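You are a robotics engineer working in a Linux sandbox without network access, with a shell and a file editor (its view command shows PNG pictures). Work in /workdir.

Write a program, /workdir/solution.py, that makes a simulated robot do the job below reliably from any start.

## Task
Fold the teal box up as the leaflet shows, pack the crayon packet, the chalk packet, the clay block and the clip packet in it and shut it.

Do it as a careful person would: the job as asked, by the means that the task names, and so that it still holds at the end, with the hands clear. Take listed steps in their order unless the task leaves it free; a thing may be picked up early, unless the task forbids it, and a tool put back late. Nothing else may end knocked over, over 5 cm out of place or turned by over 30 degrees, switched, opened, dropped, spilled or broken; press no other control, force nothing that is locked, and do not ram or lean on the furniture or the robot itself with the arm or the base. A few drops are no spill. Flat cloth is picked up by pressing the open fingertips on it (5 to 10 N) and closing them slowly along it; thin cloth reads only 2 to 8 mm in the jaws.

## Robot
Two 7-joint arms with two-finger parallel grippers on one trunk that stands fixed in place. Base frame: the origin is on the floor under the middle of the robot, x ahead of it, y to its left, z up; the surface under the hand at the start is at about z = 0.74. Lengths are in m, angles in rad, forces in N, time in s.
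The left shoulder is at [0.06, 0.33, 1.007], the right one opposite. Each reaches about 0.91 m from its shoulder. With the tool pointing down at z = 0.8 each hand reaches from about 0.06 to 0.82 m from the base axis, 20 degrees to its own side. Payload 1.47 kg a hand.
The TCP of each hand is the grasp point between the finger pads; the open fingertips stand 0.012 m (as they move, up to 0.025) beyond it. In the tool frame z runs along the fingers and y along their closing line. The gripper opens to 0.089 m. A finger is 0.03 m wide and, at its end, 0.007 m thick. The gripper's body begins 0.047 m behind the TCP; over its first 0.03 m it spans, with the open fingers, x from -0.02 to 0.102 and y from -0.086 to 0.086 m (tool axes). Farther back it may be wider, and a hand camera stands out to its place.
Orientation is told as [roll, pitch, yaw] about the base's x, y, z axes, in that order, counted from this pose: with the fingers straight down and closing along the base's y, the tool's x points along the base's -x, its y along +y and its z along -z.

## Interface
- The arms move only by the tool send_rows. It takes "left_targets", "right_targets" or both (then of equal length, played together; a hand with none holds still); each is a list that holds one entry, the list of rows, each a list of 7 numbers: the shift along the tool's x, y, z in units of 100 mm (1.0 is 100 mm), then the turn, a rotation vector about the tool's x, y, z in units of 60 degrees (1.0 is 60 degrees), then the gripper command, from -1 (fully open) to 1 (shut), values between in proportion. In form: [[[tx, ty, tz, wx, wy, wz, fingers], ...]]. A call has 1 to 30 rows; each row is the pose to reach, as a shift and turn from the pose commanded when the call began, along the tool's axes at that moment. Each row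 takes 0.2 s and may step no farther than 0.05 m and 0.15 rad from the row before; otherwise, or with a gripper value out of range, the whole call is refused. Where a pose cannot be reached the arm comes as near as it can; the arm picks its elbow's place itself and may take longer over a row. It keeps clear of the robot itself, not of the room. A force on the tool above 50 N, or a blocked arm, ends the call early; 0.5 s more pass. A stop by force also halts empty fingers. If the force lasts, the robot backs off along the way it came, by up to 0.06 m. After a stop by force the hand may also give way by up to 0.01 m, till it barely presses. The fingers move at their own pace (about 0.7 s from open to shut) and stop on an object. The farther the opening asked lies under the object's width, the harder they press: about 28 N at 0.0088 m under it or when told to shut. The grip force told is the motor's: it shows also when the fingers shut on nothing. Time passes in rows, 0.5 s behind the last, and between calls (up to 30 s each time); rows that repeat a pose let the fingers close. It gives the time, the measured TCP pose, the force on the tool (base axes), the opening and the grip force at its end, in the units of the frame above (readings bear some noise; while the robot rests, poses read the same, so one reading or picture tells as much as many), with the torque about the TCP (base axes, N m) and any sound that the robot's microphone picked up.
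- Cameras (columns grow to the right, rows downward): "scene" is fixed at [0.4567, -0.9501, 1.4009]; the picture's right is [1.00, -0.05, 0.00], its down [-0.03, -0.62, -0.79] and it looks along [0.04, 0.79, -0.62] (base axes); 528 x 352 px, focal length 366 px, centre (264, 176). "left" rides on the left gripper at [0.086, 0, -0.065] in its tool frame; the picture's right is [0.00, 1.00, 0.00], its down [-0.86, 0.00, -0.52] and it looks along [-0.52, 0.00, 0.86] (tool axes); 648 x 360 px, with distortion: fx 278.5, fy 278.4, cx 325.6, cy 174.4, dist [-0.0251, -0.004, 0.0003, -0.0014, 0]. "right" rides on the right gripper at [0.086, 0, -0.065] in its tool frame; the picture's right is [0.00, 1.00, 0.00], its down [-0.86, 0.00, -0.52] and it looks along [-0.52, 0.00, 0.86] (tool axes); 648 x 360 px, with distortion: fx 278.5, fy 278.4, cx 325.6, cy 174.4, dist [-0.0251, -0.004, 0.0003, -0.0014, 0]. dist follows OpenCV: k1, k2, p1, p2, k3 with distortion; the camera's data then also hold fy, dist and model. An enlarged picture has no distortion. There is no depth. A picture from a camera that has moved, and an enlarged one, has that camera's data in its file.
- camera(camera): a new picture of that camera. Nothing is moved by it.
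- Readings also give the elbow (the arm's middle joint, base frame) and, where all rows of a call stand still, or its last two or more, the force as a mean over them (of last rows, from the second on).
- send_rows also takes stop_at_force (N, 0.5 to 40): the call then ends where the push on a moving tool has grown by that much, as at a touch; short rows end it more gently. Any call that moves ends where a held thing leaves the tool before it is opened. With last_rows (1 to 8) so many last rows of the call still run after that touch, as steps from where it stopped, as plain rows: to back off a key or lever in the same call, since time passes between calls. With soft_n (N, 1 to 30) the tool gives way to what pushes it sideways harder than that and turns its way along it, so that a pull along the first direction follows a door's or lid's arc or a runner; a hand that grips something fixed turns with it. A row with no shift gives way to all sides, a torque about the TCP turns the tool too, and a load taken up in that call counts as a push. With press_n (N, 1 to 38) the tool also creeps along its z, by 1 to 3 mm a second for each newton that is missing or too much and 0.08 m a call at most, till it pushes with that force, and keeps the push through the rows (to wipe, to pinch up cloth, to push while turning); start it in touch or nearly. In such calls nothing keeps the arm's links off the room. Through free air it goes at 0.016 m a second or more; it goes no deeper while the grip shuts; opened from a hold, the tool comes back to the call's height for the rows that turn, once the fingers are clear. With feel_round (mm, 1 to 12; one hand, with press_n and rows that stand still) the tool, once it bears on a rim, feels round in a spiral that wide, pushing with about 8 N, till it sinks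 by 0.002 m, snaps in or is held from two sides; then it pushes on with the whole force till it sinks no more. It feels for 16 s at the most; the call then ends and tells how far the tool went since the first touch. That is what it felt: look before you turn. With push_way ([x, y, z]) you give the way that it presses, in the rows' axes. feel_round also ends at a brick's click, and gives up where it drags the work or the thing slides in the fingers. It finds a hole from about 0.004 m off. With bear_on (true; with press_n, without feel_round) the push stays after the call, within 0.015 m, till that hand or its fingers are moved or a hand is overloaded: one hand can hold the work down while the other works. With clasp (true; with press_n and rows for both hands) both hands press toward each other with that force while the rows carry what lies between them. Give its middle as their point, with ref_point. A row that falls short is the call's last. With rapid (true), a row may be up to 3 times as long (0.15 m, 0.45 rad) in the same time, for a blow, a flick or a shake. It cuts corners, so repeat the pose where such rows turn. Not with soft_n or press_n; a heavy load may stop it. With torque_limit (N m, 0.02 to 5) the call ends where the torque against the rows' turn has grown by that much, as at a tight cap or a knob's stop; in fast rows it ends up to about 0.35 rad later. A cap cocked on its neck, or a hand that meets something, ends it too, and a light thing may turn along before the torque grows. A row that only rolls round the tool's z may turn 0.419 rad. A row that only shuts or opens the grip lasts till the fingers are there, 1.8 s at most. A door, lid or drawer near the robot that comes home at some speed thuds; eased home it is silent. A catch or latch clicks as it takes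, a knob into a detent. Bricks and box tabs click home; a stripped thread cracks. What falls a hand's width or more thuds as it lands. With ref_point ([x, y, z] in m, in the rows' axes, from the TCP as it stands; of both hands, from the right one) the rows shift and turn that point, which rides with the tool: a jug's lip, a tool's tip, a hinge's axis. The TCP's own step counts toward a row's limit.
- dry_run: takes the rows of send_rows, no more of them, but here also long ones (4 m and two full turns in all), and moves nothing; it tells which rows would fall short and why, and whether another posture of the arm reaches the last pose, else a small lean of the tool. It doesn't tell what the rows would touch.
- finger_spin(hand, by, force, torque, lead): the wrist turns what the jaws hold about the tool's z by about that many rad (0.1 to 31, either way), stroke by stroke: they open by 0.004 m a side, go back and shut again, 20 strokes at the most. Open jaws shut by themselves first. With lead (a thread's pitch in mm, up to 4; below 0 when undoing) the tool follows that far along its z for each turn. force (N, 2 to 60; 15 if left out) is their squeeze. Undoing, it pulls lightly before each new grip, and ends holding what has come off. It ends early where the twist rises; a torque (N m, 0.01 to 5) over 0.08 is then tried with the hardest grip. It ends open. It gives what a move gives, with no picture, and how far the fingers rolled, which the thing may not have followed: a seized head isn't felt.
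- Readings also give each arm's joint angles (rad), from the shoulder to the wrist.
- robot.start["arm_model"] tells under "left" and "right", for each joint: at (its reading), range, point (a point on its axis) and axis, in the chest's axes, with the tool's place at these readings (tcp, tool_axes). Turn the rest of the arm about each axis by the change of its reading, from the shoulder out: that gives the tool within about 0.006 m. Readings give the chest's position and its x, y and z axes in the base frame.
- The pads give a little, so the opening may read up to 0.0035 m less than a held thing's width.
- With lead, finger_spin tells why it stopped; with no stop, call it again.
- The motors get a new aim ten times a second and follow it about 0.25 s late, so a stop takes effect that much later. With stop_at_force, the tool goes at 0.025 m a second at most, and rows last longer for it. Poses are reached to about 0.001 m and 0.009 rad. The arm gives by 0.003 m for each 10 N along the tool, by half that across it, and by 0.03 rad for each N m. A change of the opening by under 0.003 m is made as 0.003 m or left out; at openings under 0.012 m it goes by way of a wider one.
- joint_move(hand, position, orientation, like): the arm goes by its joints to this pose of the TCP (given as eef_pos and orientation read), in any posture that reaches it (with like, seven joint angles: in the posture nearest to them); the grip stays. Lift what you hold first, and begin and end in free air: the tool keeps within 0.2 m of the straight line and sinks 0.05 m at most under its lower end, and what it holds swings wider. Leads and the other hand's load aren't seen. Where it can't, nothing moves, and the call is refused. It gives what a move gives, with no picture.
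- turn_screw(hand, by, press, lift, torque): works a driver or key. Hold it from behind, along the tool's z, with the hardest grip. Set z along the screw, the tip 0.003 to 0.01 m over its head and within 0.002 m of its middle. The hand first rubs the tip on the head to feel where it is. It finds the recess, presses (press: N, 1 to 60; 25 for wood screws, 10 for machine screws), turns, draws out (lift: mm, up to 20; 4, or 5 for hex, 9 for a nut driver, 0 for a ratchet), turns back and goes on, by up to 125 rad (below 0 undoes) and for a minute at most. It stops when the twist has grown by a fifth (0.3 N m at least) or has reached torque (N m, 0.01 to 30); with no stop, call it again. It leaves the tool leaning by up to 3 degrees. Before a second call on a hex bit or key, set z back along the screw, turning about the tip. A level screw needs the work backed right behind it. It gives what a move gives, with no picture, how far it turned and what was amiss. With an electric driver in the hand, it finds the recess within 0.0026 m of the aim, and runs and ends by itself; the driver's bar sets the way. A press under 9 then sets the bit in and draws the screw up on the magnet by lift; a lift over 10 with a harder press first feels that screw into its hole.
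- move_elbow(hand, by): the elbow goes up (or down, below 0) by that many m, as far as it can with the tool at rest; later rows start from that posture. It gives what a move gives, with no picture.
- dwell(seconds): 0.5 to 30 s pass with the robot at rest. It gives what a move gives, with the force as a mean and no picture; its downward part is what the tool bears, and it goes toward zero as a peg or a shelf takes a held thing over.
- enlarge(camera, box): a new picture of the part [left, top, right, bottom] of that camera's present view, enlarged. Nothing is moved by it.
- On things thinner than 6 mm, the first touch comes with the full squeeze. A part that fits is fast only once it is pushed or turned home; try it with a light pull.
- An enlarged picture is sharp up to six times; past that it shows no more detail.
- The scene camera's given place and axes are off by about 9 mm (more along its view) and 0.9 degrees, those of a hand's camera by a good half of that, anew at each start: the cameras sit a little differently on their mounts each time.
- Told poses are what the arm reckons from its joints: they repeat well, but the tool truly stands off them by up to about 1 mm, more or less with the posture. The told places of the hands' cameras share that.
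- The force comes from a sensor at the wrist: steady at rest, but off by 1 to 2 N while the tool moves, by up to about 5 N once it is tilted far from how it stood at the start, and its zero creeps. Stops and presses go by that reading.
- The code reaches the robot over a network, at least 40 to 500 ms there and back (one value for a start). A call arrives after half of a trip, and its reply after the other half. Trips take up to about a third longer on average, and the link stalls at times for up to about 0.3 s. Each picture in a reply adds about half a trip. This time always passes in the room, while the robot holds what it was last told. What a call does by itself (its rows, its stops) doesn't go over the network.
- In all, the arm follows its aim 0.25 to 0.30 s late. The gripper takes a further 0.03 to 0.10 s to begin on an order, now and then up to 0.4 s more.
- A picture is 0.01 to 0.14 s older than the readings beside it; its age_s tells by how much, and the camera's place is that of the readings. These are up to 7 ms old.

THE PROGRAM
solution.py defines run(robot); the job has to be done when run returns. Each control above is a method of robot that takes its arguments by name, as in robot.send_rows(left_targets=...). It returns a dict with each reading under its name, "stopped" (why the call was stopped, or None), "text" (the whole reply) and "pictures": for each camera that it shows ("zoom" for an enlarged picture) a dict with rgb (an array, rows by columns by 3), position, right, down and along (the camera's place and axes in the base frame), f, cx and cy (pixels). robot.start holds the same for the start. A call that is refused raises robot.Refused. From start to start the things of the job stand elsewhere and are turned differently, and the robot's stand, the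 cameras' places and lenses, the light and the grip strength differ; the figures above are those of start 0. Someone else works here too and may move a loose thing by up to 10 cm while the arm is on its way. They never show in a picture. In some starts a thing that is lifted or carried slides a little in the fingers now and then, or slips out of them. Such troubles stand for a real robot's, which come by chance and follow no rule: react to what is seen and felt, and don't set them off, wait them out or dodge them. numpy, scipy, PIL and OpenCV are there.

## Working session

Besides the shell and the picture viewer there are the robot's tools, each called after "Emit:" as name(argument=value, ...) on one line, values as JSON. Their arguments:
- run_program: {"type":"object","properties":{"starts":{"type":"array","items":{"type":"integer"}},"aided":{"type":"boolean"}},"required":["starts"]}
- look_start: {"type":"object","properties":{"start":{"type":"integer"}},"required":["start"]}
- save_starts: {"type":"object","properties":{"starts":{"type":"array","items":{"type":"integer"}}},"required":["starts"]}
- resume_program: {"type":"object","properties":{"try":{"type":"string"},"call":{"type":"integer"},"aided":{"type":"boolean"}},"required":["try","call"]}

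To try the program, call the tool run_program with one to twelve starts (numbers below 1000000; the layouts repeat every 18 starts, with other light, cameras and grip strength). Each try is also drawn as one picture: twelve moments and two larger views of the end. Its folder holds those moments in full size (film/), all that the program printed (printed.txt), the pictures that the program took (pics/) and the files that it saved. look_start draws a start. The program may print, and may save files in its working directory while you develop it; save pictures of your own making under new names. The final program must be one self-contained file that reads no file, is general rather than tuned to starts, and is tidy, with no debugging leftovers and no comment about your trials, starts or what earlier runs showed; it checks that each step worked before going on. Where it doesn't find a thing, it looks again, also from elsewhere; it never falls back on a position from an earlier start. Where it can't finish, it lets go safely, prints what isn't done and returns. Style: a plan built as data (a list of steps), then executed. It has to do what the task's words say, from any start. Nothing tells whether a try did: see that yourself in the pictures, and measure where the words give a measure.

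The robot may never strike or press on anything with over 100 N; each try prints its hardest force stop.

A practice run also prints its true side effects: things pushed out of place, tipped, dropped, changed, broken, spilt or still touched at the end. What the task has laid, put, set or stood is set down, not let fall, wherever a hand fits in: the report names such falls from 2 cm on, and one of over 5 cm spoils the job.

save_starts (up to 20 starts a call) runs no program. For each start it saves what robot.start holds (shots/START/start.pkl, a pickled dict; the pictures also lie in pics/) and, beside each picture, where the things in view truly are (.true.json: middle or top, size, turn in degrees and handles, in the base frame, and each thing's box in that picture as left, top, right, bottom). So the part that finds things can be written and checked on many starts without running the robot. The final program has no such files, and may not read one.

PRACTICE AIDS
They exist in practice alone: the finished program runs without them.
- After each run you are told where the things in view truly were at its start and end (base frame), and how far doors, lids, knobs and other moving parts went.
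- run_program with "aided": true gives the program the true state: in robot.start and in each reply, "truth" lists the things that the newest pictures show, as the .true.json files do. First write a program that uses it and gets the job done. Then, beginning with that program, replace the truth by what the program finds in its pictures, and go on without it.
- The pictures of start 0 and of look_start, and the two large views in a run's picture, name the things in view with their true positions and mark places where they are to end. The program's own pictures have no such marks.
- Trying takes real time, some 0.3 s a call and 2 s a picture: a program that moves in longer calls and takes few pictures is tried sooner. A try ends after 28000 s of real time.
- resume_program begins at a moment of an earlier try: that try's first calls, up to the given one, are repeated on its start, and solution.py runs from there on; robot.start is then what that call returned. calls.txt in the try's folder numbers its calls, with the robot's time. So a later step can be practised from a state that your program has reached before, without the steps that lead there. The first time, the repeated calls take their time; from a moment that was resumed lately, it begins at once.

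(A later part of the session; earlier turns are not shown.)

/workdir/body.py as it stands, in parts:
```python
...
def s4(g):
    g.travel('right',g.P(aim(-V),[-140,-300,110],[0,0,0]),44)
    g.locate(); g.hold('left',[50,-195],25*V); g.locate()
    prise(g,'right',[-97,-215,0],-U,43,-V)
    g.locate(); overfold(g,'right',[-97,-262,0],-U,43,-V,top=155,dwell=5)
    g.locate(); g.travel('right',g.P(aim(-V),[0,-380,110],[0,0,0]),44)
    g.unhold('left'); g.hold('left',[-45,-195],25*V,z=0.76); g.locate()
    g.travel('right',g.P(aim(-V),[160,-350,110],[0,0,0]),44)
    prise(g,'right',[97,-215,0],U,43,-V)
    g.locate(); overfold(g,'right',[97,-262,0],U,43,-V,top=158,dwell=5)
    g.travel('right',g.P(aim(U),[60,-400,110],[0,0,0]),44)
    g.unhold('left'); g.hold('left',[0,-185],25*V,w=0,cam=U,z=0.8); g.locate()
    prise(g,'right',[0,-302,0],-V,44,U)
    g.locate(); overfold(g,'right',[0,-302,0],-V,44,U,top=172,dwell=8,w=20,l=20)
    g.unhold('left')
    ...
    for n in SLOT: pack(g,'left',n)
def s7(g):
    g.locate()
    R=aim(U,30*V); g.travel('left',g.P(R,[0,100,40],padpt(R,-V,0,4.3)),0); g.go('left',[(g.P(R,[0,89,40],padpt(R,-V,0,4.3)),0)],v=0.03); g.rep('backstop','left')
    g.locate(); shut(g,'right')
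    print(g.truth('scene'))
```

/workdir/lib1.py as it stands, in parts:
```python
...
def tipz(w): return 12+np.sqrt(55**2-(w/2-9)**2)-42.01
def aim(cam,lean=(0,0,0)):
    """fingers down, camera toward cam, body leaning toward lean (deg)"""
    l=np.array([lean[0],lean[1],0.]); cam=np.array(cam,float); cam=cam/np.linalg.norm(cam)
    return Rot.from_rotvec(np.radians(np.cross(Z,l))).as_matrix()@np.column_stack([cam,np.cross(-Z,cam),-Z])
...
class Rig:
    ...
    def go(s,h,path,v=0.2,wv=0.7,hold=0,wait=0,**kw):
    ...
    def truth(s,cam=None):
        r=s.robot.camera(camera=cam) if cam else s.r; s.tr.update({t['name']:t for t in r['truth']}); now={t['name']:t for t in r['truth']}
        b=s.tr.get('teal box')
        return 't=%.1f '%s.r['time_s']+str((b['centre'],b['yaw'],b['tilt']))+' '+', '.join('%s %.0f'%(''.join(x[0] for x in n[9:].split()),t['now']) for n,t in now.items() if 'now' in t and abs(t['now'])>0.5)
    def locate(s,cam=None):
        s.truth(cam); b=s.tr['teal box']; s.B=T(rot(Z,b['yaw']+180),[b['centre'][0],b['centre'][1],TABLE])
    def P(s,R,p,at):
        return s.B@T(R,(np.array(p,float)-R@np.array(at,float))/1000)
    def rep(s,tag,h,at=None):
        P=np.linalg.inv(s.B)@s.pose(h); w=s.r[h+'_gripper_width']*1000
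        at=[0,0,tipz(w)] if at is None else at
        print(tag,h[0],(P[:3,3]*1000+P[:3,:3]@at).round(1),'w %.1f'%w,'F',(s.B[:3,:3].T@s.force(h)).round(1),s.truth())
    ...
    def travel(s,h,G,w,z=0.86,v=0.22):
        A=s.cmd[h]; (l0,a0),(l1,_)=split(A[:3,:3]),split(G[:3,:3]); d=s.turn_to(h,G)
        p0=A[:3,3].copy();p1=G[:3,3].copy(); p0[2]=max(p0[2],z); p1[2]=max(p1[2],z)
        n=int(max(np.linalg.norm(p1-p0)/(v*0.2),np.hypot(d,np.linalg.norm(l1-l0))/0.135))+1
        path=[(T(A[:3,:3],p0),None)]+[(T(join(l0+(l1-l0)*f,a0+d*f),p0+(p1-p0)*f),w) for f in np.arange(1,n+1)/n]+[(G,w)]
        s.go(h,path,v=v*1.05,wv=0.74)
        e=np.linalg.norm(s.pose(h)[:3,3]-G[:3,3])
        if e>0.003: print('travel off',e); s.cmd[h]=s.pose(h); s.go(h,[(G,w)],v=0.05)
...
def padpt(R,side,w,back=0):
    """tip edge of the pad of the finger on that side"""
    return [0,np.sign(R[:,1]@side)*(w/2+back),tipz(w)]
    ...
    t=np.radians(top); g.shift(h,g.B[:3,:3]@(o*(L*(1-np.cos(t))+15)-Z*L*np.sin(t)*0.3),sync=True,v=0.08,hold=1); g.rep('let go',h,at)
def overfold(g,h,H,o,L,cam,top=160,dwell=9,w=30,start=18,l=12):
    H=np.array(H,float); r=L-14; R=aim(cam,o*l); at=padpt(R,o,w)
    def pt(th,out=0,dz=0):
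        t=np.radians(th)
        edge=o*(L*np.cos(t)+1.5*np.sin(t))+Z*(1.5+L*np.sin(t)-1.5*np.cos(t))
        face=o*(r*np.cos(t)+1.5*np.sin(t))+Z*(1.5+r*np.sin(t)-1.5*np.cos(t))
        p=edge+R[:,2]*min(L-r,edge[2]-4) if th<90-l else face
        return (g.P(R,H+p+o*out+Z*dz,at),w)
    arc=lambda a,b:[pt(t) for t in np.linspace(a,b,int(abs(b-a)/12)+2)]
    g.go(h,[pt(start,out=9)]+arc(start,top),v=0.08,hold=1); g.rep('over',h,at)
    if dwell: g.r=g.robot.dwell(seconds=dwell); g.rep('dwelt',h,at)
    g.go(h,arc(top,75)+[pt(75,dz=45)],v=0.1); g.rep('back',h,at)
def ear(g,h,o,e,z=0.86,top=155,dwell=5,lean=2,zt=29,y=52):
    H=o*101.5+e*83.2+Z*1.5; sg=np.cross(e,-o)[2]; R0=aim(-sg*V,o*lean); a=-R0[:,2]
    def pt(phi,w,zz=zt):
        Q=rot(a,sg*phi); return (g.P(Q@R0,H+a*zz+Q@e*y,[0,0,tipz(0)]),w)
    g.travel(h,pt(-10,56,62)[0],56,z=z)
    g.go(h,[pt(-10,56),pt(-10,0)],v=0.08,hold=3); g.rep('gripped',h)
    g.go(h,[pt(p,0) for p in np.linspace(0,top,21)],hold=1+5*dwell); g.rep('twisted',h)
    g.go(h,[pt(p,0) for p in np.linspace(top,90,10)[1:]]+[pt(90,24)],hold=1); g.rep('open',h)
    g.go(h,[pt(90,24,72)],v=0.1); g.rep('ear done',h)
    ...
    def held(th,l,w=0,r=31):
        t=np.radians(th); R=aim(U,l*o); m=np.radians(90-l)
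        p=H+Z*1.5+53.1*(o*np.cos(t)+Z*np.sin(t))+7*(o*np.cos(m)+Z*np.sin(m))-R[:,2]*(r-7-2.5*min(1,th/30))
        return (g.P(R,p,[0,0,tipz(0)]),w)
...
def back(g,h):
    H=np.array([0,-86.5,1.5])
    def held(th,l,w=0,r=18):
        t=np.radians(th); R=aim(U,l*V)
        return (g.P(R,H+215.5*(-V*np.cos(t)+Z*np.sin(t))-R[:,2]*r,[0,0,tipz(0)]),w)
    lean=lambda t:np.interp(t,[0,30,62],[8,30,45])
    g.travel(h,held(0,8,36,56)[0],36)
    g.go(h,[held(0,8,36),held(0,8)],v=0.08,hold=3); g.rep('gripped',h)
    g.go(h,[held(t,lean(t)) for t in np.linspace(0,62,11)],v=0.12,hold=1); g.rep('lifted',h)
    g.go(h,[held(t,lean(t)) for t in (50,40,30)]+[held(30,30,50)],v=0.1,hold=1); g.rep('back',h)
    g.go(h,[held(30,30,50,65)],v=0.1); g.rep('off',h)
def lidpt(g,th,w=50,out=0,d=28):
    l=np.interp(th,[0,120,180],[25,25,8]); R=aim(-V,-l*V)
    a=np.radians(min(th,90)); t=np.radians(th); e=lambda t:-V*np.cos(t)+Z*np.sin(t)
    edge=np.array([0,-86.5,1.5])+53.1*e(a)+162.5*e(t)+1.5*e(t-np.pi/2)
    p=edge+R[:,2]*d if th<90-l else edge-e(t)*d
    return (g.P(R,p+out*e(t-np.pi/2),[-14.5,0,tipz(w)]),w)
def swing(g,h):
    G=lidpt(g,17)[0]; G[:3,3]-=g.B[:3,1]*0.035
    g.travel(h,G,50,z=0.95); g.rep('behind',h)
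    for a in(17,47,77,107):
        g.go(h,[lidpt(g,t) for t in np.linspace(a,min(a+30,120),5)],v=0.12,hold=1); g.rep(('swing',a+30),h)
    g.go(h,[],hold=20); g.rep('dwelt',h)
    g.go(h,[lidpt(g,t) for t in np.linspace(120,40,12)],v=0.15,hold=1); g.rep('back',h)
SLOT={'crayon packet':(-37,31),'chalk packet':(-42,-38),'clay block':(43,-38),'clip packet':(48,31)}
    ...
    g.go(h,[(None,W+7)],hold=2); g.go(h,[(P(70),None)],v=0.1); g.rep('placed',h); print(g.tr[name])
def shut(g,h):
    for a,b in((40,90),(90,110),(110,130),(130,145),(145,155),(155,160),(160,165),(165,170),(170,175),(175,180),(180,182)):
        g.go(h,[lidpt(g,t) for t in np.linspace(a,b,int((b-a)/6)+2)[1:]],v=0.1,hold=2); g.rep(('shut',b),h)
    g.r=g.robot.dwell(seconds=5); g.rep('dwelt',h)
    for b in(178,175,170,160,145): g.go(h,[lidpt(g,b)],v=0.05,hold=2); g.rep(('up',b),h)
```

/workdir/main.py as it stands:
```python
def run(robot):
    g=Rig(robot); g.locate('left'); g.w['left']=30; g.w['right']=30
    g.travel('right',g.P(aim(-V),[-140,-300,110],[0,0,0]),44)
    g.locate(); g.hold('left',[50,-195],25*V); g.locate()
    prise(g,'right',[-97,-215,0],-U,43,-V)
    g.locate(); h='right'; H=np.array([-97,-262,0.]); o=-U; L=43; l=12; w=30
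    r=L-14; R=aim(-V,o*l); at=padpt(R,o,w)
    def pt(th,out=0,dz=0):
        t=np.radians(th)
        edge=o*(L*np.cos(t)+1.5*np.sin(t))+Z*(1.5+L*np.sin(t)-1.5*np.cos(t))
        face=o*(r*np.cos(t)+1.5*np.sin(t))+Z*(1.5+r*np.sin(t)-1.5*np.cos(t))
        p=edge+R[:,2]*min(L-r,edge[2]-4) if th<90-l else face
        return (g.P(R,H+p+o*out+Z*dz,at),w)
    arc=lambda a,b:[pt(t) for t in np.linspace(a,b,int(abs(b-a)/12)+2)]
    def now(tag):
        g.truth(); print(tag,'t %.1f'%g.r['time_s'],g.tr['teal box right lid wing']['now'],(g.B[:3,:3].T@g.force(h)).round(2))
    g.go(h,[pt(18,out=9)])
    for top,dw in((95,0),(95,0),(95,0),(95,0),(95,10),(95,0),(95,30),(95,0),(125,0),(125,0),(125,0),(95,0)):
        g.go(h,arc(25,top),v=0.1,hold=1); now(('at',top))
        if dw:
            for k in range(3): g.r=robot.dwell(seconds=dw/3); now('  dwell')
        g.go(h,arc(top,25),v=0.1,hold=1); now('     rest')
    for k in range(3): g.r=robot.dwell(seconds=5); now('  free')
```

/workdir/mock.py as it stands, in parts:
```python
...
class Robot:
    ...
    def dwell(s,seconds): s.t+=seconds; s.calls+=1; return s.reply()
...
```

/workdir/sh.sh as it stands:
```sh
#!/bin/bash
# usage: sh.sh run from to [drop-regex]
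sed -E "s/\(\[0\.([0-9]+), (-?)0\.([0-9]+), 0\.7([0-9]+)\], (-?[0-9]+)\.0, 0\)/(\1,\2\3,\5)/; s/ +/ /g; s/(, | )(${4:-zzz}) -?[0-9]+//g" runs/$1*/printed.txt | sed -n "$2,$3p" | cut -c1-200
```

```bash
cd /workdir && python3 - <<'E'
s=open('lib1.py').read()
s=s.replace("lean=lambda t:np.interp(t,[0,30,62],[8,30,45])","lean=lambda t:t-20").replace("held(0,8,","held(0,-20,").replace("held(0,8)","held(0,-20)").replace("held(30,30,50","held(30,10,50")
s=s.replace("np.linspace(a,min(a+30,120),5)","np.linspace(a,min(a+30,105),5)").replace("for a in(17,47,77,107):","for a in(17,47,77):").replace("g.go(h,[],hold=20); g.rep('dwelt',h)\n    g.go(h,[lidpt(g,t) for t in np.linspace(120,40,12)]","g.go(h,[lidpt(g,t) for t in np.linspace(105,40,10)]")
s=s.replace("g.go(h,arc(top,75)+[pt(75,dz=45)],v=0.1)","g.go(h,arc(top,end)+[pt(end,dz=45)],v=0.1)").replace("start=18,l=12)","start=18,l=12,end=75)")
a=s.index('def shut(g,h):')
s=s[:a]+'''def shut(g):
    h='left'; r='right'; R=aim(V); P=lambda z:g.P(R,[0,82,z],[0,0,tipz(60)])
    g.travel(h,P(62),60,z=0.8)
    for z in(54,50,46):
        g.go(h,[(P(z),60)],v=0.03,hold=2); g.rep(('press',z),h)
    g.go(h,[(P(80),60)],v=0.06); g.rep('pressed',h)
    R=aim(U,45*V); F=lambda v,z:(g.P(R,[0,v,z],padpt(R,-V,0,4.3)),0)
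    g.travel(h,F(120,90)[0],0,z=0.8); g.locate()
    def lid(a,b,**k): g.go(r,[lidpt(g,t) for t in np.linspace(a,b,int(abs(b-a)/6)+2)[1:]],v=0.1,hold=2); g.rep(('shut',b),r)
    lid(40,130); lid(130,158)
    g.go(h,[F(90,90),F(68,82)],v=0.04,hold=1); g.rep('tuck',h)
    lid(158,163); g.go(h,[F(70,68)],v=0.04,hold=1); g.rep('tuck',h)
    lid(163,169)
    g.go(h,[F(110,68)],v=0.08); g.rep('untuck',h)
    for a,b in((169,174),(174,178),(178,180),(180,181)): lid(a,b)
    for a,b in((181,178),(178,174),(174,160)): lid(a,b)
    print(g.truth('scene')); g.r=g.robot.dwell(seconds=20); print(g.truth('scene'))
'''
open('lib1.py','w').write(s)
s=open('body.py').read()
s=s.replace("top=155,dwell=5","top=162,dwell=0").replace("top=158,dwell=5","top=162,dwell=0").replace("top=172,dwell=8,w=20,l=20","top=122,dwell=0,w=30,l=20,end=55")
a=s.index('def s7(g):')
open('body.py','w').write(s[:a]+'''def s7(g):
    g.locate(); shut(g)
''')
open('main.py','w').write('''def run(robot):
    g=Rig(robot); g.locate('left'); g.w['left']=30; g.w['right']=30
    for s in(s4,s5,s6,s7): s(g)
''')
E
cat lib1.py body.py main.py > solution.py && python3 mock.py 9 | grep -E "MOCK|==|OFF|travel off" | sed -n 9,34p
```

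```text
(no output)
```

Emit:
resume_program(try="035_start9", call=99, aided=true)

```text
start 9: the program ran to its end; ended at 497 s after 121 calls; force stops 0; side effects: art box lid is still touched; picture: runs/039_start9/film.png
truly, at the start (base frame, m): teal box middle [0.515, -0.069, 0.741], turned 179.0 degrees; crayon packet middle [0.727, 0.292, 0.757], turned 118.0 degrees; teal box inside top [0.515, -0.071, 0.743], turned 179.0 degrees; chalk packet middle [0.686, 0.371, 0.759], turned 118.0 degrees; clay block middle [0.612, 0.231, 0.758], turned 118.0 degrees; clip packet middle [0.57, 0.311, 0.758], turned 118.0 degrees; teal box back wall middle [0.512, -0.182, 0.741], turned to -0.0 degrees (shut 90.0, open 0.0); teal box right side middle [0.387, -0.066, 0.741], turned to 0.0 degrees (shut 90.0, open 0.0); teal box right back ear middle [0.384, -0.178, 0.741], turned to 0.0 degrees (shut 90.0, open 0.0); teal box front wall middle [0.518, 0.044, 0.741], turned to -0.0 degrees (shut 90.0, open 0.0); teal box left side middle [0.643, -0.072, 0.741], turned to 0.0 degrees (shut 90.0, open 0.0); teal box left back ear middle [0.64, -0.185, 0.741], turned to 0.0 degrees (shut 90.0, open 0.0); teal box wall top middle [0.519, 0.074, 0.741], turned to -0.0 degrees (shut 90.0, open 0.0); order board middle [0.649, 0.301, 0.744], turned 118.0 degrees; teal box right front ear middle [0.39, 0.047, 0.741], turned to -0.0 degrees (shut 90.0, open 0.0); teal box lid middle [0.509, -0.29, 0.741], turned to 0.0 degrees (shut 90.0, open 0.0)
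truly, at the end (base frame, m): teal box middle [0.52, 0.074, 0.741], turned 180.0 degrees; teal box inside top [0.52, 0.072, 0.743], turned 180.0 degrees; clay block middle [0.563, 0.025, 0.752], turned 90.0 degrees; teal box lid middle [0.519, -0.017, 0.874], turned to 22.0 degrees (shut 90.0, open 0.0); teal box wall top middle [0.521, 0.157, 0.795], turned to 85.1 degrees (shut 90.0, open 0.0); teal box back wall middle [0.519, -0.02, 0.767], turned to 74.7 degrees (shut 90.0, open 0.0); teal box inner wall middle [0.521, 0.154, 0.769], turned to 94.0 degrees (shut 90.0, open 0.0); teal box right lid wing middle [0.418, 0.004, 0.875], turned to 78.4 degrees (shut 90.0, open 0.0); teal box front wall middle [0.521, 0.161, 0.768], turned to 89.5 degrees (shut 90.0, open 0.0); teal box right side middle [0.418, 0.075, 0.768], turned to 88.9 degrees (shut 90.0, open 0.0); teal box right back ear middle [0.447, -0.009, 0.769], turned to 88.5 degrees (shut 90.0, open 0.0); teal box left lid wing middle [0.621, 0.003, 0.875], turned to 78.0 degrees (shut 90.0, open 0.0); teal box lid flap middle [0.519, 0.01, 0.967], turned to 47.5 degrees (shut 90.0, open 0.0); teal box left side middle [0.622, 0.073, 0.768], turned to 88.9 degrees (shut 90.0, open 0.0); teal box left back ear middle [0.592, -0.011, 0.769], turned to 88.5 degrees (shut 90.0, open 0.0); teal box left front ear middle [0.593, 0.157, 0.769], turned to 89.6 degrees (shut 90.0, open 0.0)
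truly, parts that move: teal box back wall turns from 90 (shut) to 0 (open) degrees: -0 at the start, -0.1 to 90.5 on the way, 74.7 at the end; teal box right side turns from 90 (shut) to 0 (open) degrees: 0 at the start, 0 to 90.1 on the way, 88.9 at the end; teal box right back ear turns from 90 (shut) to 0 (open) degrees: 0 at the start, 0 to 90.1 on the way, 88.5 at the end; teal box front wall turns from 90 (shut) to 0 (open) degrees: -0 at the start, -0 to 90.5 on the way, 89.5 at the end; teal box left side turns from 90 (shut) to 0 (open) degrees: 0 at the start, 0 to 89.5 on the way, 88.9 at the end; teal box left back ear turns from 90 (shut) to 0 (open) degrees: 0 at the start, 0 to 90.1 on the way, 88.5 at the end; teal box wall top turns from 90 (shut) to 0 (open) degrees: -0 at the start, -0 to 85.2 on the way, 85.1 at the end; teal box right front ear turns from 90 (shut) to 0 (open) degrees: -0 at the start, -0 to 90.8 on the way, 89.6 at the end
, 178.0, 0) l 40, wt 85, iw 94, lf 55, fw 90, rfe 90, bw 90, rlw 78, lfe 90, rbe 90
   >> stopped in row 8 (right hand): the held thing left the tool; the commanded pose is now the measured one
tuck l [ 0.1 71.3 78.9] w 0.0 F [0.5 1.3 0. ] t=461.9 ([0.52, 0.048, 0.741], -179.0, 0) l 25, bw 86, rlw 78, rbe 89, wt 85, lf 61, rs 89, lbe 89, iw 94, fw 90
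('shut', 163) r [ 0.3 27.3 93.1] w 49.7 F [ 0.6 -1.5  3. ] t=463.2 ([0.52, 0.048, 0.741], -179.0, 0) l 25, bw 90, rlw 78, rbe 90, wt 85, lf 53, rs 89, lbe 90, iw 94, fw 90
tuck l [ 0.2 73.6 64.7] w 0.0 F [0.2 1.6 0.1] t=464.4 ([0.52, 0.048, 0.741], -179.0, 0) l 26, bw 90, rlw 78, rbe 90, wt 85, rs 89, iw 94, lbe 90, fw 90, ls 89
('shut', 169) r [ 2.1 29.4 82. ] w 49.7 F [ 0.2 -3.4  7.2] t=465.8 ([0.521, 0.051, 0.741], -180.0, 0) l 29, bw 90, rbe 90, rlw 78, lbe 90, rs 89, wt 85, iw 94, fw 90, ls 89
untuck l [ -0.7 113.3  64.8] w 0.0 F [ 0.4  1.7 -0.4] t=467.0 ([0.521, 0.052, 0.741], -180.0, 0) l 32, bw 90, wt 85, iw 94, fw 90, rbe 90, rlw 78, rfe 90, rs 89, lbe 90
('shut', 174) r [ 3.1 31.1 74.5] w 50.8 F [-1.2 -5.2 13.4] t=468.2 ([0.522, 0.053, 0.741], 180.0, 0) l 37, bw 90, wt 85, iw 94, fw 90, rbe 90, rlw 78, lbe 90, rfe 90, rs 89
('shut', 178) r [-0.  32.6 57.8] w 49.3 F [-0.2 -1.8  3.9] t=469.4 ([0.521, 0.072, 0.741], 180.0, 0) bw 88, l 21, rbe 90, wt 85, lbe 90, iw 94, fw 90, rs 89, rlw 78, rfe 90
('shut', 180) r [ 0.6 32.9 53.8] w 49.7 F [ 0.4 -1.8  2.2] t=470.6 ([0.521, 0.072, 0.741], 180.0, 0) bw 89, l 21, rbe 90, wt 85, lbe 90, iw 94, fw 90, rs 89, rlw 78, rfe 90
('shut', 181) r [ 0.2 33.4 52.8] w 49.7 F [-0.2 -1.8  3.4] t=471.8 ([0.521, 0.072, 0.741], 180.0, 0) bw 89, l 21, rbe 90, wt 85, lbe 90, iw 94, fw 90, rs 89, rlw 78, rfe 90
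('shut', 178) r [-0.1 33.1 58. ] w 49.3 F [ 0.1 -1.3  0.2] t=473.1 ([0.52, 0.073, 0.741], 180.0, 0) bw 87, l 20, rbe 89, wt 85, lbe 89, iw 94, fw 90, rs 89, rlw 78, ls 89
('shut', 174) r [-0.3 32.4 67.6] w 49.7 F [ 0.4 -1.   0.5] t=474.2 ([0.52, 0.074, 0.741], 180.0, 0) l 21, bw 83, rbe 89, wt 85, iw 94, lbe 89, fw 90, rs 89, rlw 78, ls 89
('shut', 160) r [-0.3 25.  97.8] w 49.3 F [ 0.2 -0.   0.5] t=475.9 ([0.52, 0.074, 0.741], 180.0, 0) l 22, wt 85, bw 75, iw 94, rlw 78, fw 90, rs 89, rbe 88, lf 48, ls 89
t=475.9 ([0.52, 0.074, 0.741], 180.0, 0) l 22, wt 85, bw 75, iw 94, rlw 78, fw 90, rs 89, rbe 88, lf 48, ls 89, lbe 88, rfe 90, lfe 90
t=496.6 ([0.52, 0.074, 0.741], 180.0, 0) l 22, wt 85, bw 75, iw 94, rlw 78, fw 90, rs 89, rbe 88, lf 48, ls 89, lbe 88, rfe 90, lfe 90
```

```bash
cd /workdir && ./sh.sh 039 1 200 'lfe|rfe|fw|rs|ls|lbe|rbe' | grep -vE "^(\{|[0-9]|gripped l|lifted l|down l|placed|hold|held|unhold|OFF|at edge)"
```

```text
prised r [-126.2 -215.1 26.7] w 46.5 F [-12.4 0.3 3.4] t=264.4 (517,-071,180) rlw 35, iw 100
let go r [-143.9 -214.8 19.9] w 44.1 F [ 0.3 -0.1 0.4] t=265.6 (517,-071,180) rlw 12, iw 100
over r [ -69.3 -262.1 13.7] w 30.4 F [-1.1 0.1 5.5] t=270.1 (518,-07,-179) rlw 155, iw 100
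back r [-106.8 -262. 73.8] w 30.4 F [-0. 0.1 0.2] t=273.1 (518,-07,-179) rlw 80, iw 100
 >> stopped in row 3 (left hand): the held thing left the tool; the commanded pose is now the measured one
prised r [ 120.6 -215.2 26.8] w 44.4 F [ 0.1 0.1 -0.3] t=293.4 (514,-071,180) llw 15, rlw 80, iw 100
let go r [ 147.5 -215.2 19.7] w 44.4 F [0.2 0.1 0.5] t=294.6 (514,-071,180) llw 15, rlw 80, iw 100
over r [ 71.6 -261.8 15.8] w 30.4 F [1.4 0.3 4.9] t=299.1 (514,-071,180) llw 154, rlw 80, iw 100
back r [ 106. -261.7 74. ] w 30.1 F [ 0.3 -0.1 -0.1] t=302.1 (514,-071,180) rlw 80, llw 80, iw 100
 >> stopped in row 3 (left hand): the held thing left the tool; the commanded pose is now the measured one
prised r [ -0.2 -330.6 32. ] w 45.8 F [-0.9 -9.3 4.3] t=324.0 (514,-068,180) lf 44, rlw 80, llw 80, iw 100, wt 80
let go r [ -0.2 -349.8 20.6] w 44.1 F [ 0.3 -0.1 0.5] t=325.2 (514,-068,180) lf 18, rlw 80, llw 80, iw 100, wt 80
over r [ 0.8 -289.9 29.4] w 30.4 F [-0.2 -3. 3. ] t=328.4 (514,-068,180) lf 117, rlw 80, llw 80, iw 100, wt 80
back r [ -0.5 -324. 68.1] w 30.1 F [0.1 0.1 0. ] t=331.2 (514,-068,180) lf 60, rlw 80, llw 80, iw 100, wt 80
gripped r [ -0. -309.5 18.1] w 2.8 F [ 1.1 -1.9 0.6] t=345.4 (514,-068,180) lf 70, iw 100, wt 80, rlw 80
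lifted r [ -0.5 -176.4 204.1] w 3.2 F [-1.4 1.7 -5.2] t=350.4 (514,-068,180) lf 66, iw 100, wt 79, l 13, bw 52
back r [ 0.1 -270.9 128.8] w 50.0 F [ 0. -0. 0.3] t=353.9 (514,-068,-180) iw 100, wt 79, lf 60, l 4
off r [ 0.3 -262. 174.9] w 50.0 F [ 0.1 -0.1 0.2] t=355.1 (514,-068,-180) iw 100, wt 79, lf 60, bw 15
behind r [ 0.5 -330.2 31.1] w 50.0 F [0.7 0.2 0.9] t=359.3 (514,-068,-180) iw 100, lf 60, wt 79, l 4
('swing', 47) r [ -0.5 -236.7 126.2] w 50.0 F [ 0.1 -0.3 0. ] t=362.1 (514,-068,-180) lf 60, iw 100, wt 79, l 14, rlw 80
('swing', 77) r [ -0.7 -144.2 177.9] w 50.0 F [ 0.4 -1. 0.2] t=364.7 (514,-068,-180) lf 60, iw 100, wt 79, l 17, bw 65, rlw 80
('swing', 107) r [ -0.3 -67. 179. ] w 50.0 F [ 0.2 -0.7 0.9] t=366.5 (514,-068,-180) iw 100, lf 59, wt 79, l 16, bw 89, rlw 80
back r [ -0.3 -255.1 106.8] w 50.0 F [ 0.1 -0.1 0.4] t=369.3 (514,-068,-180) lf 59, iw 100, wt 79, l 6, rlw 80
 >> stopped in row 3 (left hand): the held thing left the tool; the commanded pose is now the measured one
 >> heard: click, click
('press', 54) l [ 0.3 82.2 57.3] w 60.9 F [-2. 2.7 5.3] t=443.4 (513,-064,-180) wt 80, lf 59, iw 99, l 5, rlw 80
('press', 50) l [ 0.7 81.1 56.9] w 60.9 F [-3.4 4.3 12. ] t=444.6 (513,-064,-180) wt 81, lf 59, iw 98, l 5, rlw 80
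('press', 46) l [ 1.1 81.1 56.4] w 61.9 F [-4.9 6.3 17.7] t=445.8 (513,-064,-180) wt 85, lf 59, iw 94, l 5, rlw 80
 >> stopped in row 3 (left hand): the held thing left the tool; the commanded pose is now the measured one
pressed l [ 0.3 81.3 80.4] w 59.2 F [-0.3 1.3 -0.5] t=447.7 (513,-064,-180) lf 59, wt 85, iw 94, l 5, rlw 80
('shut', 130) r [ -0.3 -14.5 153. ] w 50.0 F [ 0.5 -0.8 0.9] t=456.7 (513,-063,-180) l 40, lf 59, wt 85, iw 94, rlw 80, bw 90
('shut', 158) r [ 2.9 22.4 111. ] w 51.1 F [-1.5 -5.5 14.4] t=458.7 (519,008,178) l 40, wt 85, iw 94, lf 55, bw 90, rlw 78
 >> stopped in row 8 (right hand): the held thing left the tool; the commanded pose is now the measured one
tuck l [ 0.1 71.3 78.9] w 0.0 F [0.5 1.3 0. ] t=461.9 (52,048,-179) l 25, bw 86, rlw 78, wt 85, lf 61, iw 94
('shut', 163) r [ 0.3 27.3 93.1] w 49.7 F [ 0.6 -1.5 3. ] t=463.2 (52,048,-179) l 25, bw 90, rlw 78, wt 85, lf 53, iw 94
tuck l [ 0.2 73.6 64.7] w 0.0 F [0.2 1.6 0.1] t=464.4 (52,048,-179) l 26, bw 90, rlw 78, wt 85, iw 94
('shut', 169) r [ 2.1 29.4 82. ] w 49.7 F [ 0.2 -3.4 7.2] t=465.8 (521,051,-180) l 29, bw 90, rlw 78, wt 85, iw 94
untuck l [ -0.7 113.3 64.8] w 0.0 F [ 0.4 1.7 -0.4] t=467.0 (521,052,-180) l 32, bw 90, wt 85, iw 94, rlw 78
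('shut', 174) r [ 3.1 31.1 74.5] w 50.8 F [-1.2 -5.2 13.4] t=468.2 (522,053,180) l 37, bw 90, wt 85, iw 94, rlw 78
('shut', 178) r [-0. 32.6 57.8] w 49.3 F [-0.2 -1.8 3.9] t=469.4 (521,072,180) bw 88, l 21, wt 85, iw 94, rlw 78
('shut', 180) r [ 0.6 32.9 53.8] w 49.7 F [ 0.4 -1.8 2.2] t=470.6 (521,072,180) bw 89, l 21, wt 85, iw 94, rlw 78
('shut', 181) r [ 0.2 33.4 52.8] w 49.7 F [-0.2 -1.8 3.4] t=471.8 (521,072,180) bw 89, l 21, wt 85, iw 94, rlw 78
('shut', 178) r [-0.1 33.1 58. ] w 49.3 F [ 0.1 -1.3 0.2] t=473.1 (52,073,180) bw 87, l 20, wt 85, iw 94, rlw 78
('shut', 174) r [-0.3 32.4 67.6] w 49.7 F [ 0.4 -1. 0.5] t=474.2 (52,074,180) l 21, bw 83, wt 85, iw 94, rlw 78
('shut', 160) r [-0.3 25. 97.8] w 49.3 F [ 0.2 -0. 0.5] t=475.9 (52,074,180) l 22, wt 85, bw 75, iw 94, rlw 78, lf 48
t=475.9 (52,074,180) l 22, wt 85, bw 75, iw 94, rlw 78, lf 48
t=496.6 (52,074,180) l 22, wt 85, bw 75, iw 94, rlw 78, lf 48
```

```bash
cd /workdir && sed -i 's/top=162,dwell=0/top=166,dwell=5/g; s/top=122,dwell=0/top=120,dwell=3/' body.py && cat lib1.py body.py main.py > solution.py
```

```text
(no output)
```

Emit:
resume_program(try="035_start9", call=99, aided=true)

```text
start 9: the program ran to its end; ended at 511 s after 122 calls; force stops 0; side effects: none; picture: runs/040_start9/film.png
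truly, at the start (base frame, m): teal box middle [0.515, -0.069, 0.741], turned 179.0 degrees; crayon packet middle [0.727, 0.292, 0.757], turned 118.0 degrees; teal box inside top [0.515, -0.071, 0.743], turned 179.0 degrees; chalk packet middle [0.686, 0.371, 0.759], turned 118.0 degrees; clay block middle [0.612, 0.231, 0.758], turned 118.0 degrees; clip packet middle [0.57, 0.311, 0.758], turned 118.0 degrees; teal box back wall middle [0.512, -0.182, 0.741], turned to -0.0 degrees (shut 90.0, open 0.0); teal box right side middle [0.387, -0.066, 0.741], turned to 0.0 degrees (shut 90.0, open 0.0); teal box right back ear middle [0.384, -0.178, 0.741], turned to 0.0 degrees (shut 90.0, open 0.0); teal box front wall middle [0.518, 0.044, 0.741], turned to -0.0 degrees (shut 90.0, open 0.0); teal box left side middle [0.643, -0.072, 0.741], turned to 0.0 degrees (shut 90.0, open 0.0); teal box left back ear middle [0.64, -0.185, 0.741], turned to 0.0 degrees (shut 90.0, open 0.0); teal box wall top middle [0.519, 0.074, 0.741], turned to -0.0 degrees (shut 90.0, open 0.0); order board middle [0.649, 0.301, 0.744], turned 118.0 degrees; teal box right front ear middle [0.39, 0.047, 0.741], turned to -0.0 degrees (shut 90.0, open 0.0); teal box lid middle [0.509, -0.29, 0.741], turned to 0.0 degrees (shut 90.0, open 0.0)
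truly, at the end (base frame, m): teal box middle [0.513, -0.072, 0.741], turned -179.0 degrees; teal box inside top [0.513, -0.073, 0.743], turned -179.0 degrees; clay block middle [0.557, -0.113, 0.752], turned 90.0 degrees; teal box wall top middle [0.513, 0.012, 0.795], turned to 83.6 degrees (shut 90.0, open 0.0); teal box front wall middle [0.512, 0.015, 0.768], turned to 89.5 degrees (shut 90.0, open 0.0); teal box lid middle [0.513, -0.079, 0.792], turned to 94.1 degrees (shut 90.0, open 0.0); teal box inner wall middle [0.513, 0.008, 0.769], turned to 95.6 degrees (shut 90.0, open 0.0); teal box lid flap middle [0.513, 0.004, 0.767], turned to 85.7 degrees (shut 90.0, open 0.0); teal box left front ear middle [0.585, 0.013, 0.768], turned to 89.6 degrees (shut 90.0, open 0.0); teal box right lid wing middle [0.418, -0.077, 0.771], turned to 94.4 degrees (shut 90.0, open 0.0); teal box left lid wing middle [0.609, -0.075, 0.771], turned to 92.5 degrees (shut 90.0, open 0.0); teal box left side middle [0.615, -0.071, 0.768], turned to 89.6 degrees (shut 90.0, open 0.0); teal box right side middle [0.412, -0.073, 0.768], turned to 89.6 degrees (shut 90.0, open 0.0); teal box back wall middle [0.514, -0.159, 0.768], turned to 87.7 degrees (shut 90.0, open 0.0); teal box left back ear middle [0.587, -0.154, 0.768], turned to 89.7 degrees (shut 90.0, open 0.0); teal box right back ear middle [0.442, -0.156, 0.768], turned to 89.7 degrees (shut 90.0, open 0.0)
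truly, parts that move: teal box back wall turns from 90 (shut) to 0 (open) degrees: -0 at the start, -0.1 to 90.5 on the way, 87.7 at the end; teal box right side turns from 90 (shut) to 0 (open) degrees: 0 at the start, 0 to 90.1 on the way, 89.6 at the end; teal box right back ear turns from 90 (shut) to 0 (open) degrees: 0 at the start, 0 to 90 on the way, 89.7 at the end; teal box front wall turns from 90 (shut) to 0 (open) degrees: -0 at the start, -0 to 90.4 on the way, 89.5 at the end; teal box left side turns from 90 (shut) to 0 (open) degrees: 0 at the start, 0 to 89.6 on the way, 89.6 at the end; teal box left back ear turns from 90 (shut) to 0 (open) degrees: 0 at the start, 0 to 89.7 on the way, 89.7 at the end; teal box wall top turns from 90 (shut) to 0 (open) degrees: -0 at the start, -0 to 83.6 on the way, 83.6 at the end; teal box right front ear turns from 90 (shut) to 0 (open) degrees: -0 at the start, -0 to 90.8 on the way, 89.6 at the end
5, bw 90, rbe 90
('shut', 158) r [  0.5  23.4 103.2] w 50.4 F [ 0.3 -0.2  1.2] t=473.5 ([0.513, -0.053, 0.741], -180.0, 0) l 66, lf 65, wt 84, fw 90, iw 96, rlw 95, rfe 90, lfe 90, bw 90, ls 89
tuck l [ 0.1 72.4 78.9] w 0.0 F [ 0.2  4.8 -0.4] t=475.8 ([0.513, -0.058, 0.741], -180.0, 0) lf 112, wt 84, l 72, iw 96, fw 90, lfe 90, rfe 90, rlw 95, bw 85, ls 89
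('shut', 163) r [ 1.4 26.1 95. ] w 50.8 F [-0.8 -5.   6.1] t=477.0 ([0.513, -0.058, 0.741], -180.0, 0) lf 115, wt 84, l 76, iw 96, fw 90, lfe 90, rfe 90, rlw 95, ls 89, bw 86
tuck l [ 0.2 72.6 65.3] w 0.0 F [0.4 1.9 0. ] t=478.2 ([0.513, -0.072, 0.741], -179.0, 0) lf 92, wt 84, fw 90, l 78, iw 96, lfe 90, rfe 90, rlw 95, rs 89, ls 89
('shut', 169) r [ 0.6 31.3 79. ] w 50.4 F [0.2 0.  2. ] t=479.6 ([0.513, -0.072, 0.741], -179.0, 0) wt 84, lf 92, l 83, fw 90, iw 96, lfe 90, rfe 90, rlw 95, ls 89, rs 89
untuck l [ -0.4 113.   65.3] w 0.0 F [ 0.   1.6 -0.3] t=480.8 ([0.513, -0.072, 0.741], -179.0, 0) l 83, lf 92, wt 84, fw 90, iw 96, lfe 90, rfe 90, rlw 95, ls 89, rs 89
('shut', 174) r [ 0.  32.8 67.7] w 50.4 F [0.4 0.4 0.9] t=482.0 ([0.513, -0.072, 0.741], -179.0, 0) l 88, wt 84, lf 90, fw 90, iw 96, lfe 90, rfe 90, rlw 94, ls 89, rs 89
('shut', 178) r [ 0.2 33.6 58.8] w 50.4 F [ 1.2 -0.2  1.9] t=483.2 ([0.513, -0.072, 0.741], -179.0, 0) l 92, wt 84, lf 87, iw 96, fw 90, lfe 90, rfe 90, rlw 94, ls 89, rs 89
('shut', 180) r [ 0.  33.7 54.9] w 50.4 F [0.2 0.5 3. ] t=484.4 ([0.513, -0.072, 0.741], -179.0, 0) l 94, wt 84, lf 86, iw 96, fw 90, rfe 90, lfe 90, rlw 94, rs 90, ls 90
('shut', 181) r [ 0.1 33.8 54.6] w 50.8 F [-1.2 -0.2  6.6] t=485.6 ([0.513, -0.072, 0.741], -179.0, 0) l 94, wt 84, lf 86, iw 96, fw 90, lfe 90, rfe 90, rlw 94, ls 90, rs 90
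('shut', 178) r [ 0.1 33.9 58.7] w 50.4 F [0.2 0.5 0.7] t=486.8 ([0.513, -0.072, 0.741], -179.0, 0) l 94, wt 84, lf 86, iw 96, fw 90, rfe 90, lfe 90, rlw 94, rs 90, ls 90
('shut', 174) r [-0.2 32.9 68.1] w 50.4 F [0.2 0.3 0.6] t=488.0 ([0.513, -0.072, 0.741], -179.0, 0) l 94, wt 84, fw 90, lf 86, iw 96, lfe 90, rfe 90, rlw 94, rs 90, ls 90
('shut', 160) r [ 0.2 25.6 98.5] w 50.4 F [0.3 0.2 0.6] t=489.6 ([0.513, -0.072, 0.741], -179.0, 0) wt 84, fw 90, l 94, iw 96, lf 86, lfe 90, rfe 90, rlw 94, rs 90, ls 90
t=489.6 ([0.513, -0.072, 0.741], -179.0, 0) wt 84, fw 90, l 94, iw 96, lfe 90, rfe 90, rlw 94, ls 90, rs 90, bw 88, lbe 90, rbe 90
t=510.5 ([0.513, -0.072, 0.741], -179.0, 0) wt 84, fw 90, l 94, iw 96, lfe 90, rfe 90, rlw 94, ls 90, rs 90, bw 88, lbe 90, rbe 90
```

```bash
cd /workdir && ./sh.sh 040 1 200 'lfe|rfe|fw|rs|ls|lbe|rbe|iw|wt' | grep -E "^(over|dwelt|back|prised|\('sh|tuck|untuck|t=| >>)"
```

```text
prised r [-127.2 -215. 26.8] w 46.5 F [-12.6 0.8 3.8] t=265.9 (516,-071,180) rlw 36
over r [ -68.6 -262.9 11.8] w 29.7 F [-1.1 0.3 5.1] t=271.5 (516,-07,-180) rlw 161
dwelt r [ -68.6 -262.9 11.6] w 29.7 F [-0.8 0.4 4.7] t=277.1 (516,-07,-180) rlw 162
back r [-106.7 -262.7 74.1] w 29.7 F [0.3 0. 0.7] t=280.1 (516,-07,-180) rlw 95
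 >> stopped in row 3 (left hand): the held thing left the tool; the commanded pose is now the measured one
prised r [ 118.5 -215.2 28.3] w 43.7 F [-0.1 0. 0.4] t=300.4 (512,-071,180) llw 16, rlw 95
over r [ 72.1 -261.7 13.5] w 30.1 F [1.3 0.5 5. ] t=306.8 (512,-071,180) llw 157, rlw 95
dwelt r [ 71.3 -261.6 12.8] w 30.1 F [0.9 0.5 4.6] t=312.3 (512,-071,180) llw 159, rlw 95
back r [ 106.3 -262.2 73.9] w 29.7 F [0.3 0.3 0.3] t=315.3 (512,-071,180) rlw 95, llw 93
prised r [ 0.1 -332.7 31.3] w 45.5 F [-0.5 -9.5 3.9] t=335.6 (513,-069,180) lf 43, rlw 95, llw 93
over r [ 0.1 -291.4 29.8] w 30.1 F [-0.6 -3.5 1.9] t=340.0 (513,-069,180) lf 114, rlw 95, llw 93
dwelt r [ 0.2 -290.9 29.6] w 30.1 F [-0.4 -3.3 1.7] t=343.6 (513,-069,180) lf 115, rlw 95, llw 93
back r [ -0.4 -323.6 68.4] w 29.7 F [0. 0. 0.1] t=346.1 (513,-069,180) lf 65, rlw 95, llw 93
back r [ -0.3 -270.9 128.7] w 50.4 F [ 0.3 -0.2 0.4] t=367.9 (513,-07,180), lf 65, l 4
back r [ -0.3 -255.1 107.6] w 50.4 F [ 0.3 -0.3 0.3] t=383.4 (513,-069,180) lf 65, l 6, rlw 95, llw 93
 >> stopped in row 3 (left hand): the held thing left the tool; the commanded pose is now the measured one
 >> heard: click, click
 >> stopped in row 3 (left hand): the held thing left the tool; the commanded pose is now the measured one
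('shut', 130) r [ 0.1 -14.4 153.3] w 50.4 F [ 0. -0.5 1.2] t=471.5 (513,-053,-180) l 36, lf 65, rlw 95, bw 90
('shut', 158) r [ 0.5 23.4 103.2] w 50.4 F [ 0.3 -0.2 1.2] t=473.5 (513,-053,-180) l 66, lf 65, rlw 95, bw 90
tuck l [ 0.1 72.4 78.9] w 0.0 F [ 0.2 4.8 -0.4] t=475.8 (513,-058,-180) lf 112, l 72, rlw 95, bw 85
('shut', 163) r [ 1.4 26.1 95. ] w 50.8 F [-0.8 -5. 6.1] t=477.0 (513,-058,-180) lf 115, l 76, rlw 95, bw 86
tuck l [ 0.2 72.6 65.3] w 0.0 F [0.4 1.9 0. ] t=478.2 (513,-072,-179) lf 92, l 78, rlw 95
('shut', 169) r [ 0.6 31.3 79. ] w 50.4 F [0.2 0. 2. ] t=479.6 (513,-072,-179), lf 92, l 83, rlw 95
untuck l [ -0.4 113. 65.3] w 0.0 F [ 0. 1.6 -0.3] t=480.8 (513,-072,-179) l 83, lf 92, rlw 95
('shut', 174) r [ 0. 32.8 67.7] w 50.4 F [0.4 0.4 0.9] t=482.0 (513,-072,-179) l 88, lf 90, rlw 94
('shut', 178) r [ 0.2 33.6 58.8] w 50.4 F [ 1.2 -0.2 1.9] t=483.2 (513,-072,-179) l 92, lf 87, rlw 94
('shut', 180) r [ 0. 33.7 54.9] w 50.4 F [0.2 0.5 3. ] t=484.4 (513,-072,-179) l 94, lf 86, rlw 94
('shut', 181) r [ 0.1 33.8 54.6] w 50.8 F [-1.2 -0.2 6.6] t=485.6 (513,-072,-179) l 94, lf 86, rlw 94
('shut', 178) r [ 0.1 33.9 58.7] w 50.4 F [0.2 0.5 0.7] t=486.8 (513,-072,-179) l 94, lf 86, rlw 94
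('shut', 174) r [-0.2 32.9 68.1] w 50.4 F [0.2 0.3 0.6] t=488.0 (513,-072,-179) l 94, lf 86, rlw 94
('shut', 160) r [ 0.2 25.6 98.5] w 50.4 F [0.3 0.2 0.6] t=489.6 (513,-072,-179), l 94, lf 86, rlw 94
t=489.6 (513,-072,-179), l 94, rlw 94, bw 88
t=510.5 (513,-072,-179), l 94, rlw 94, bw 88
```

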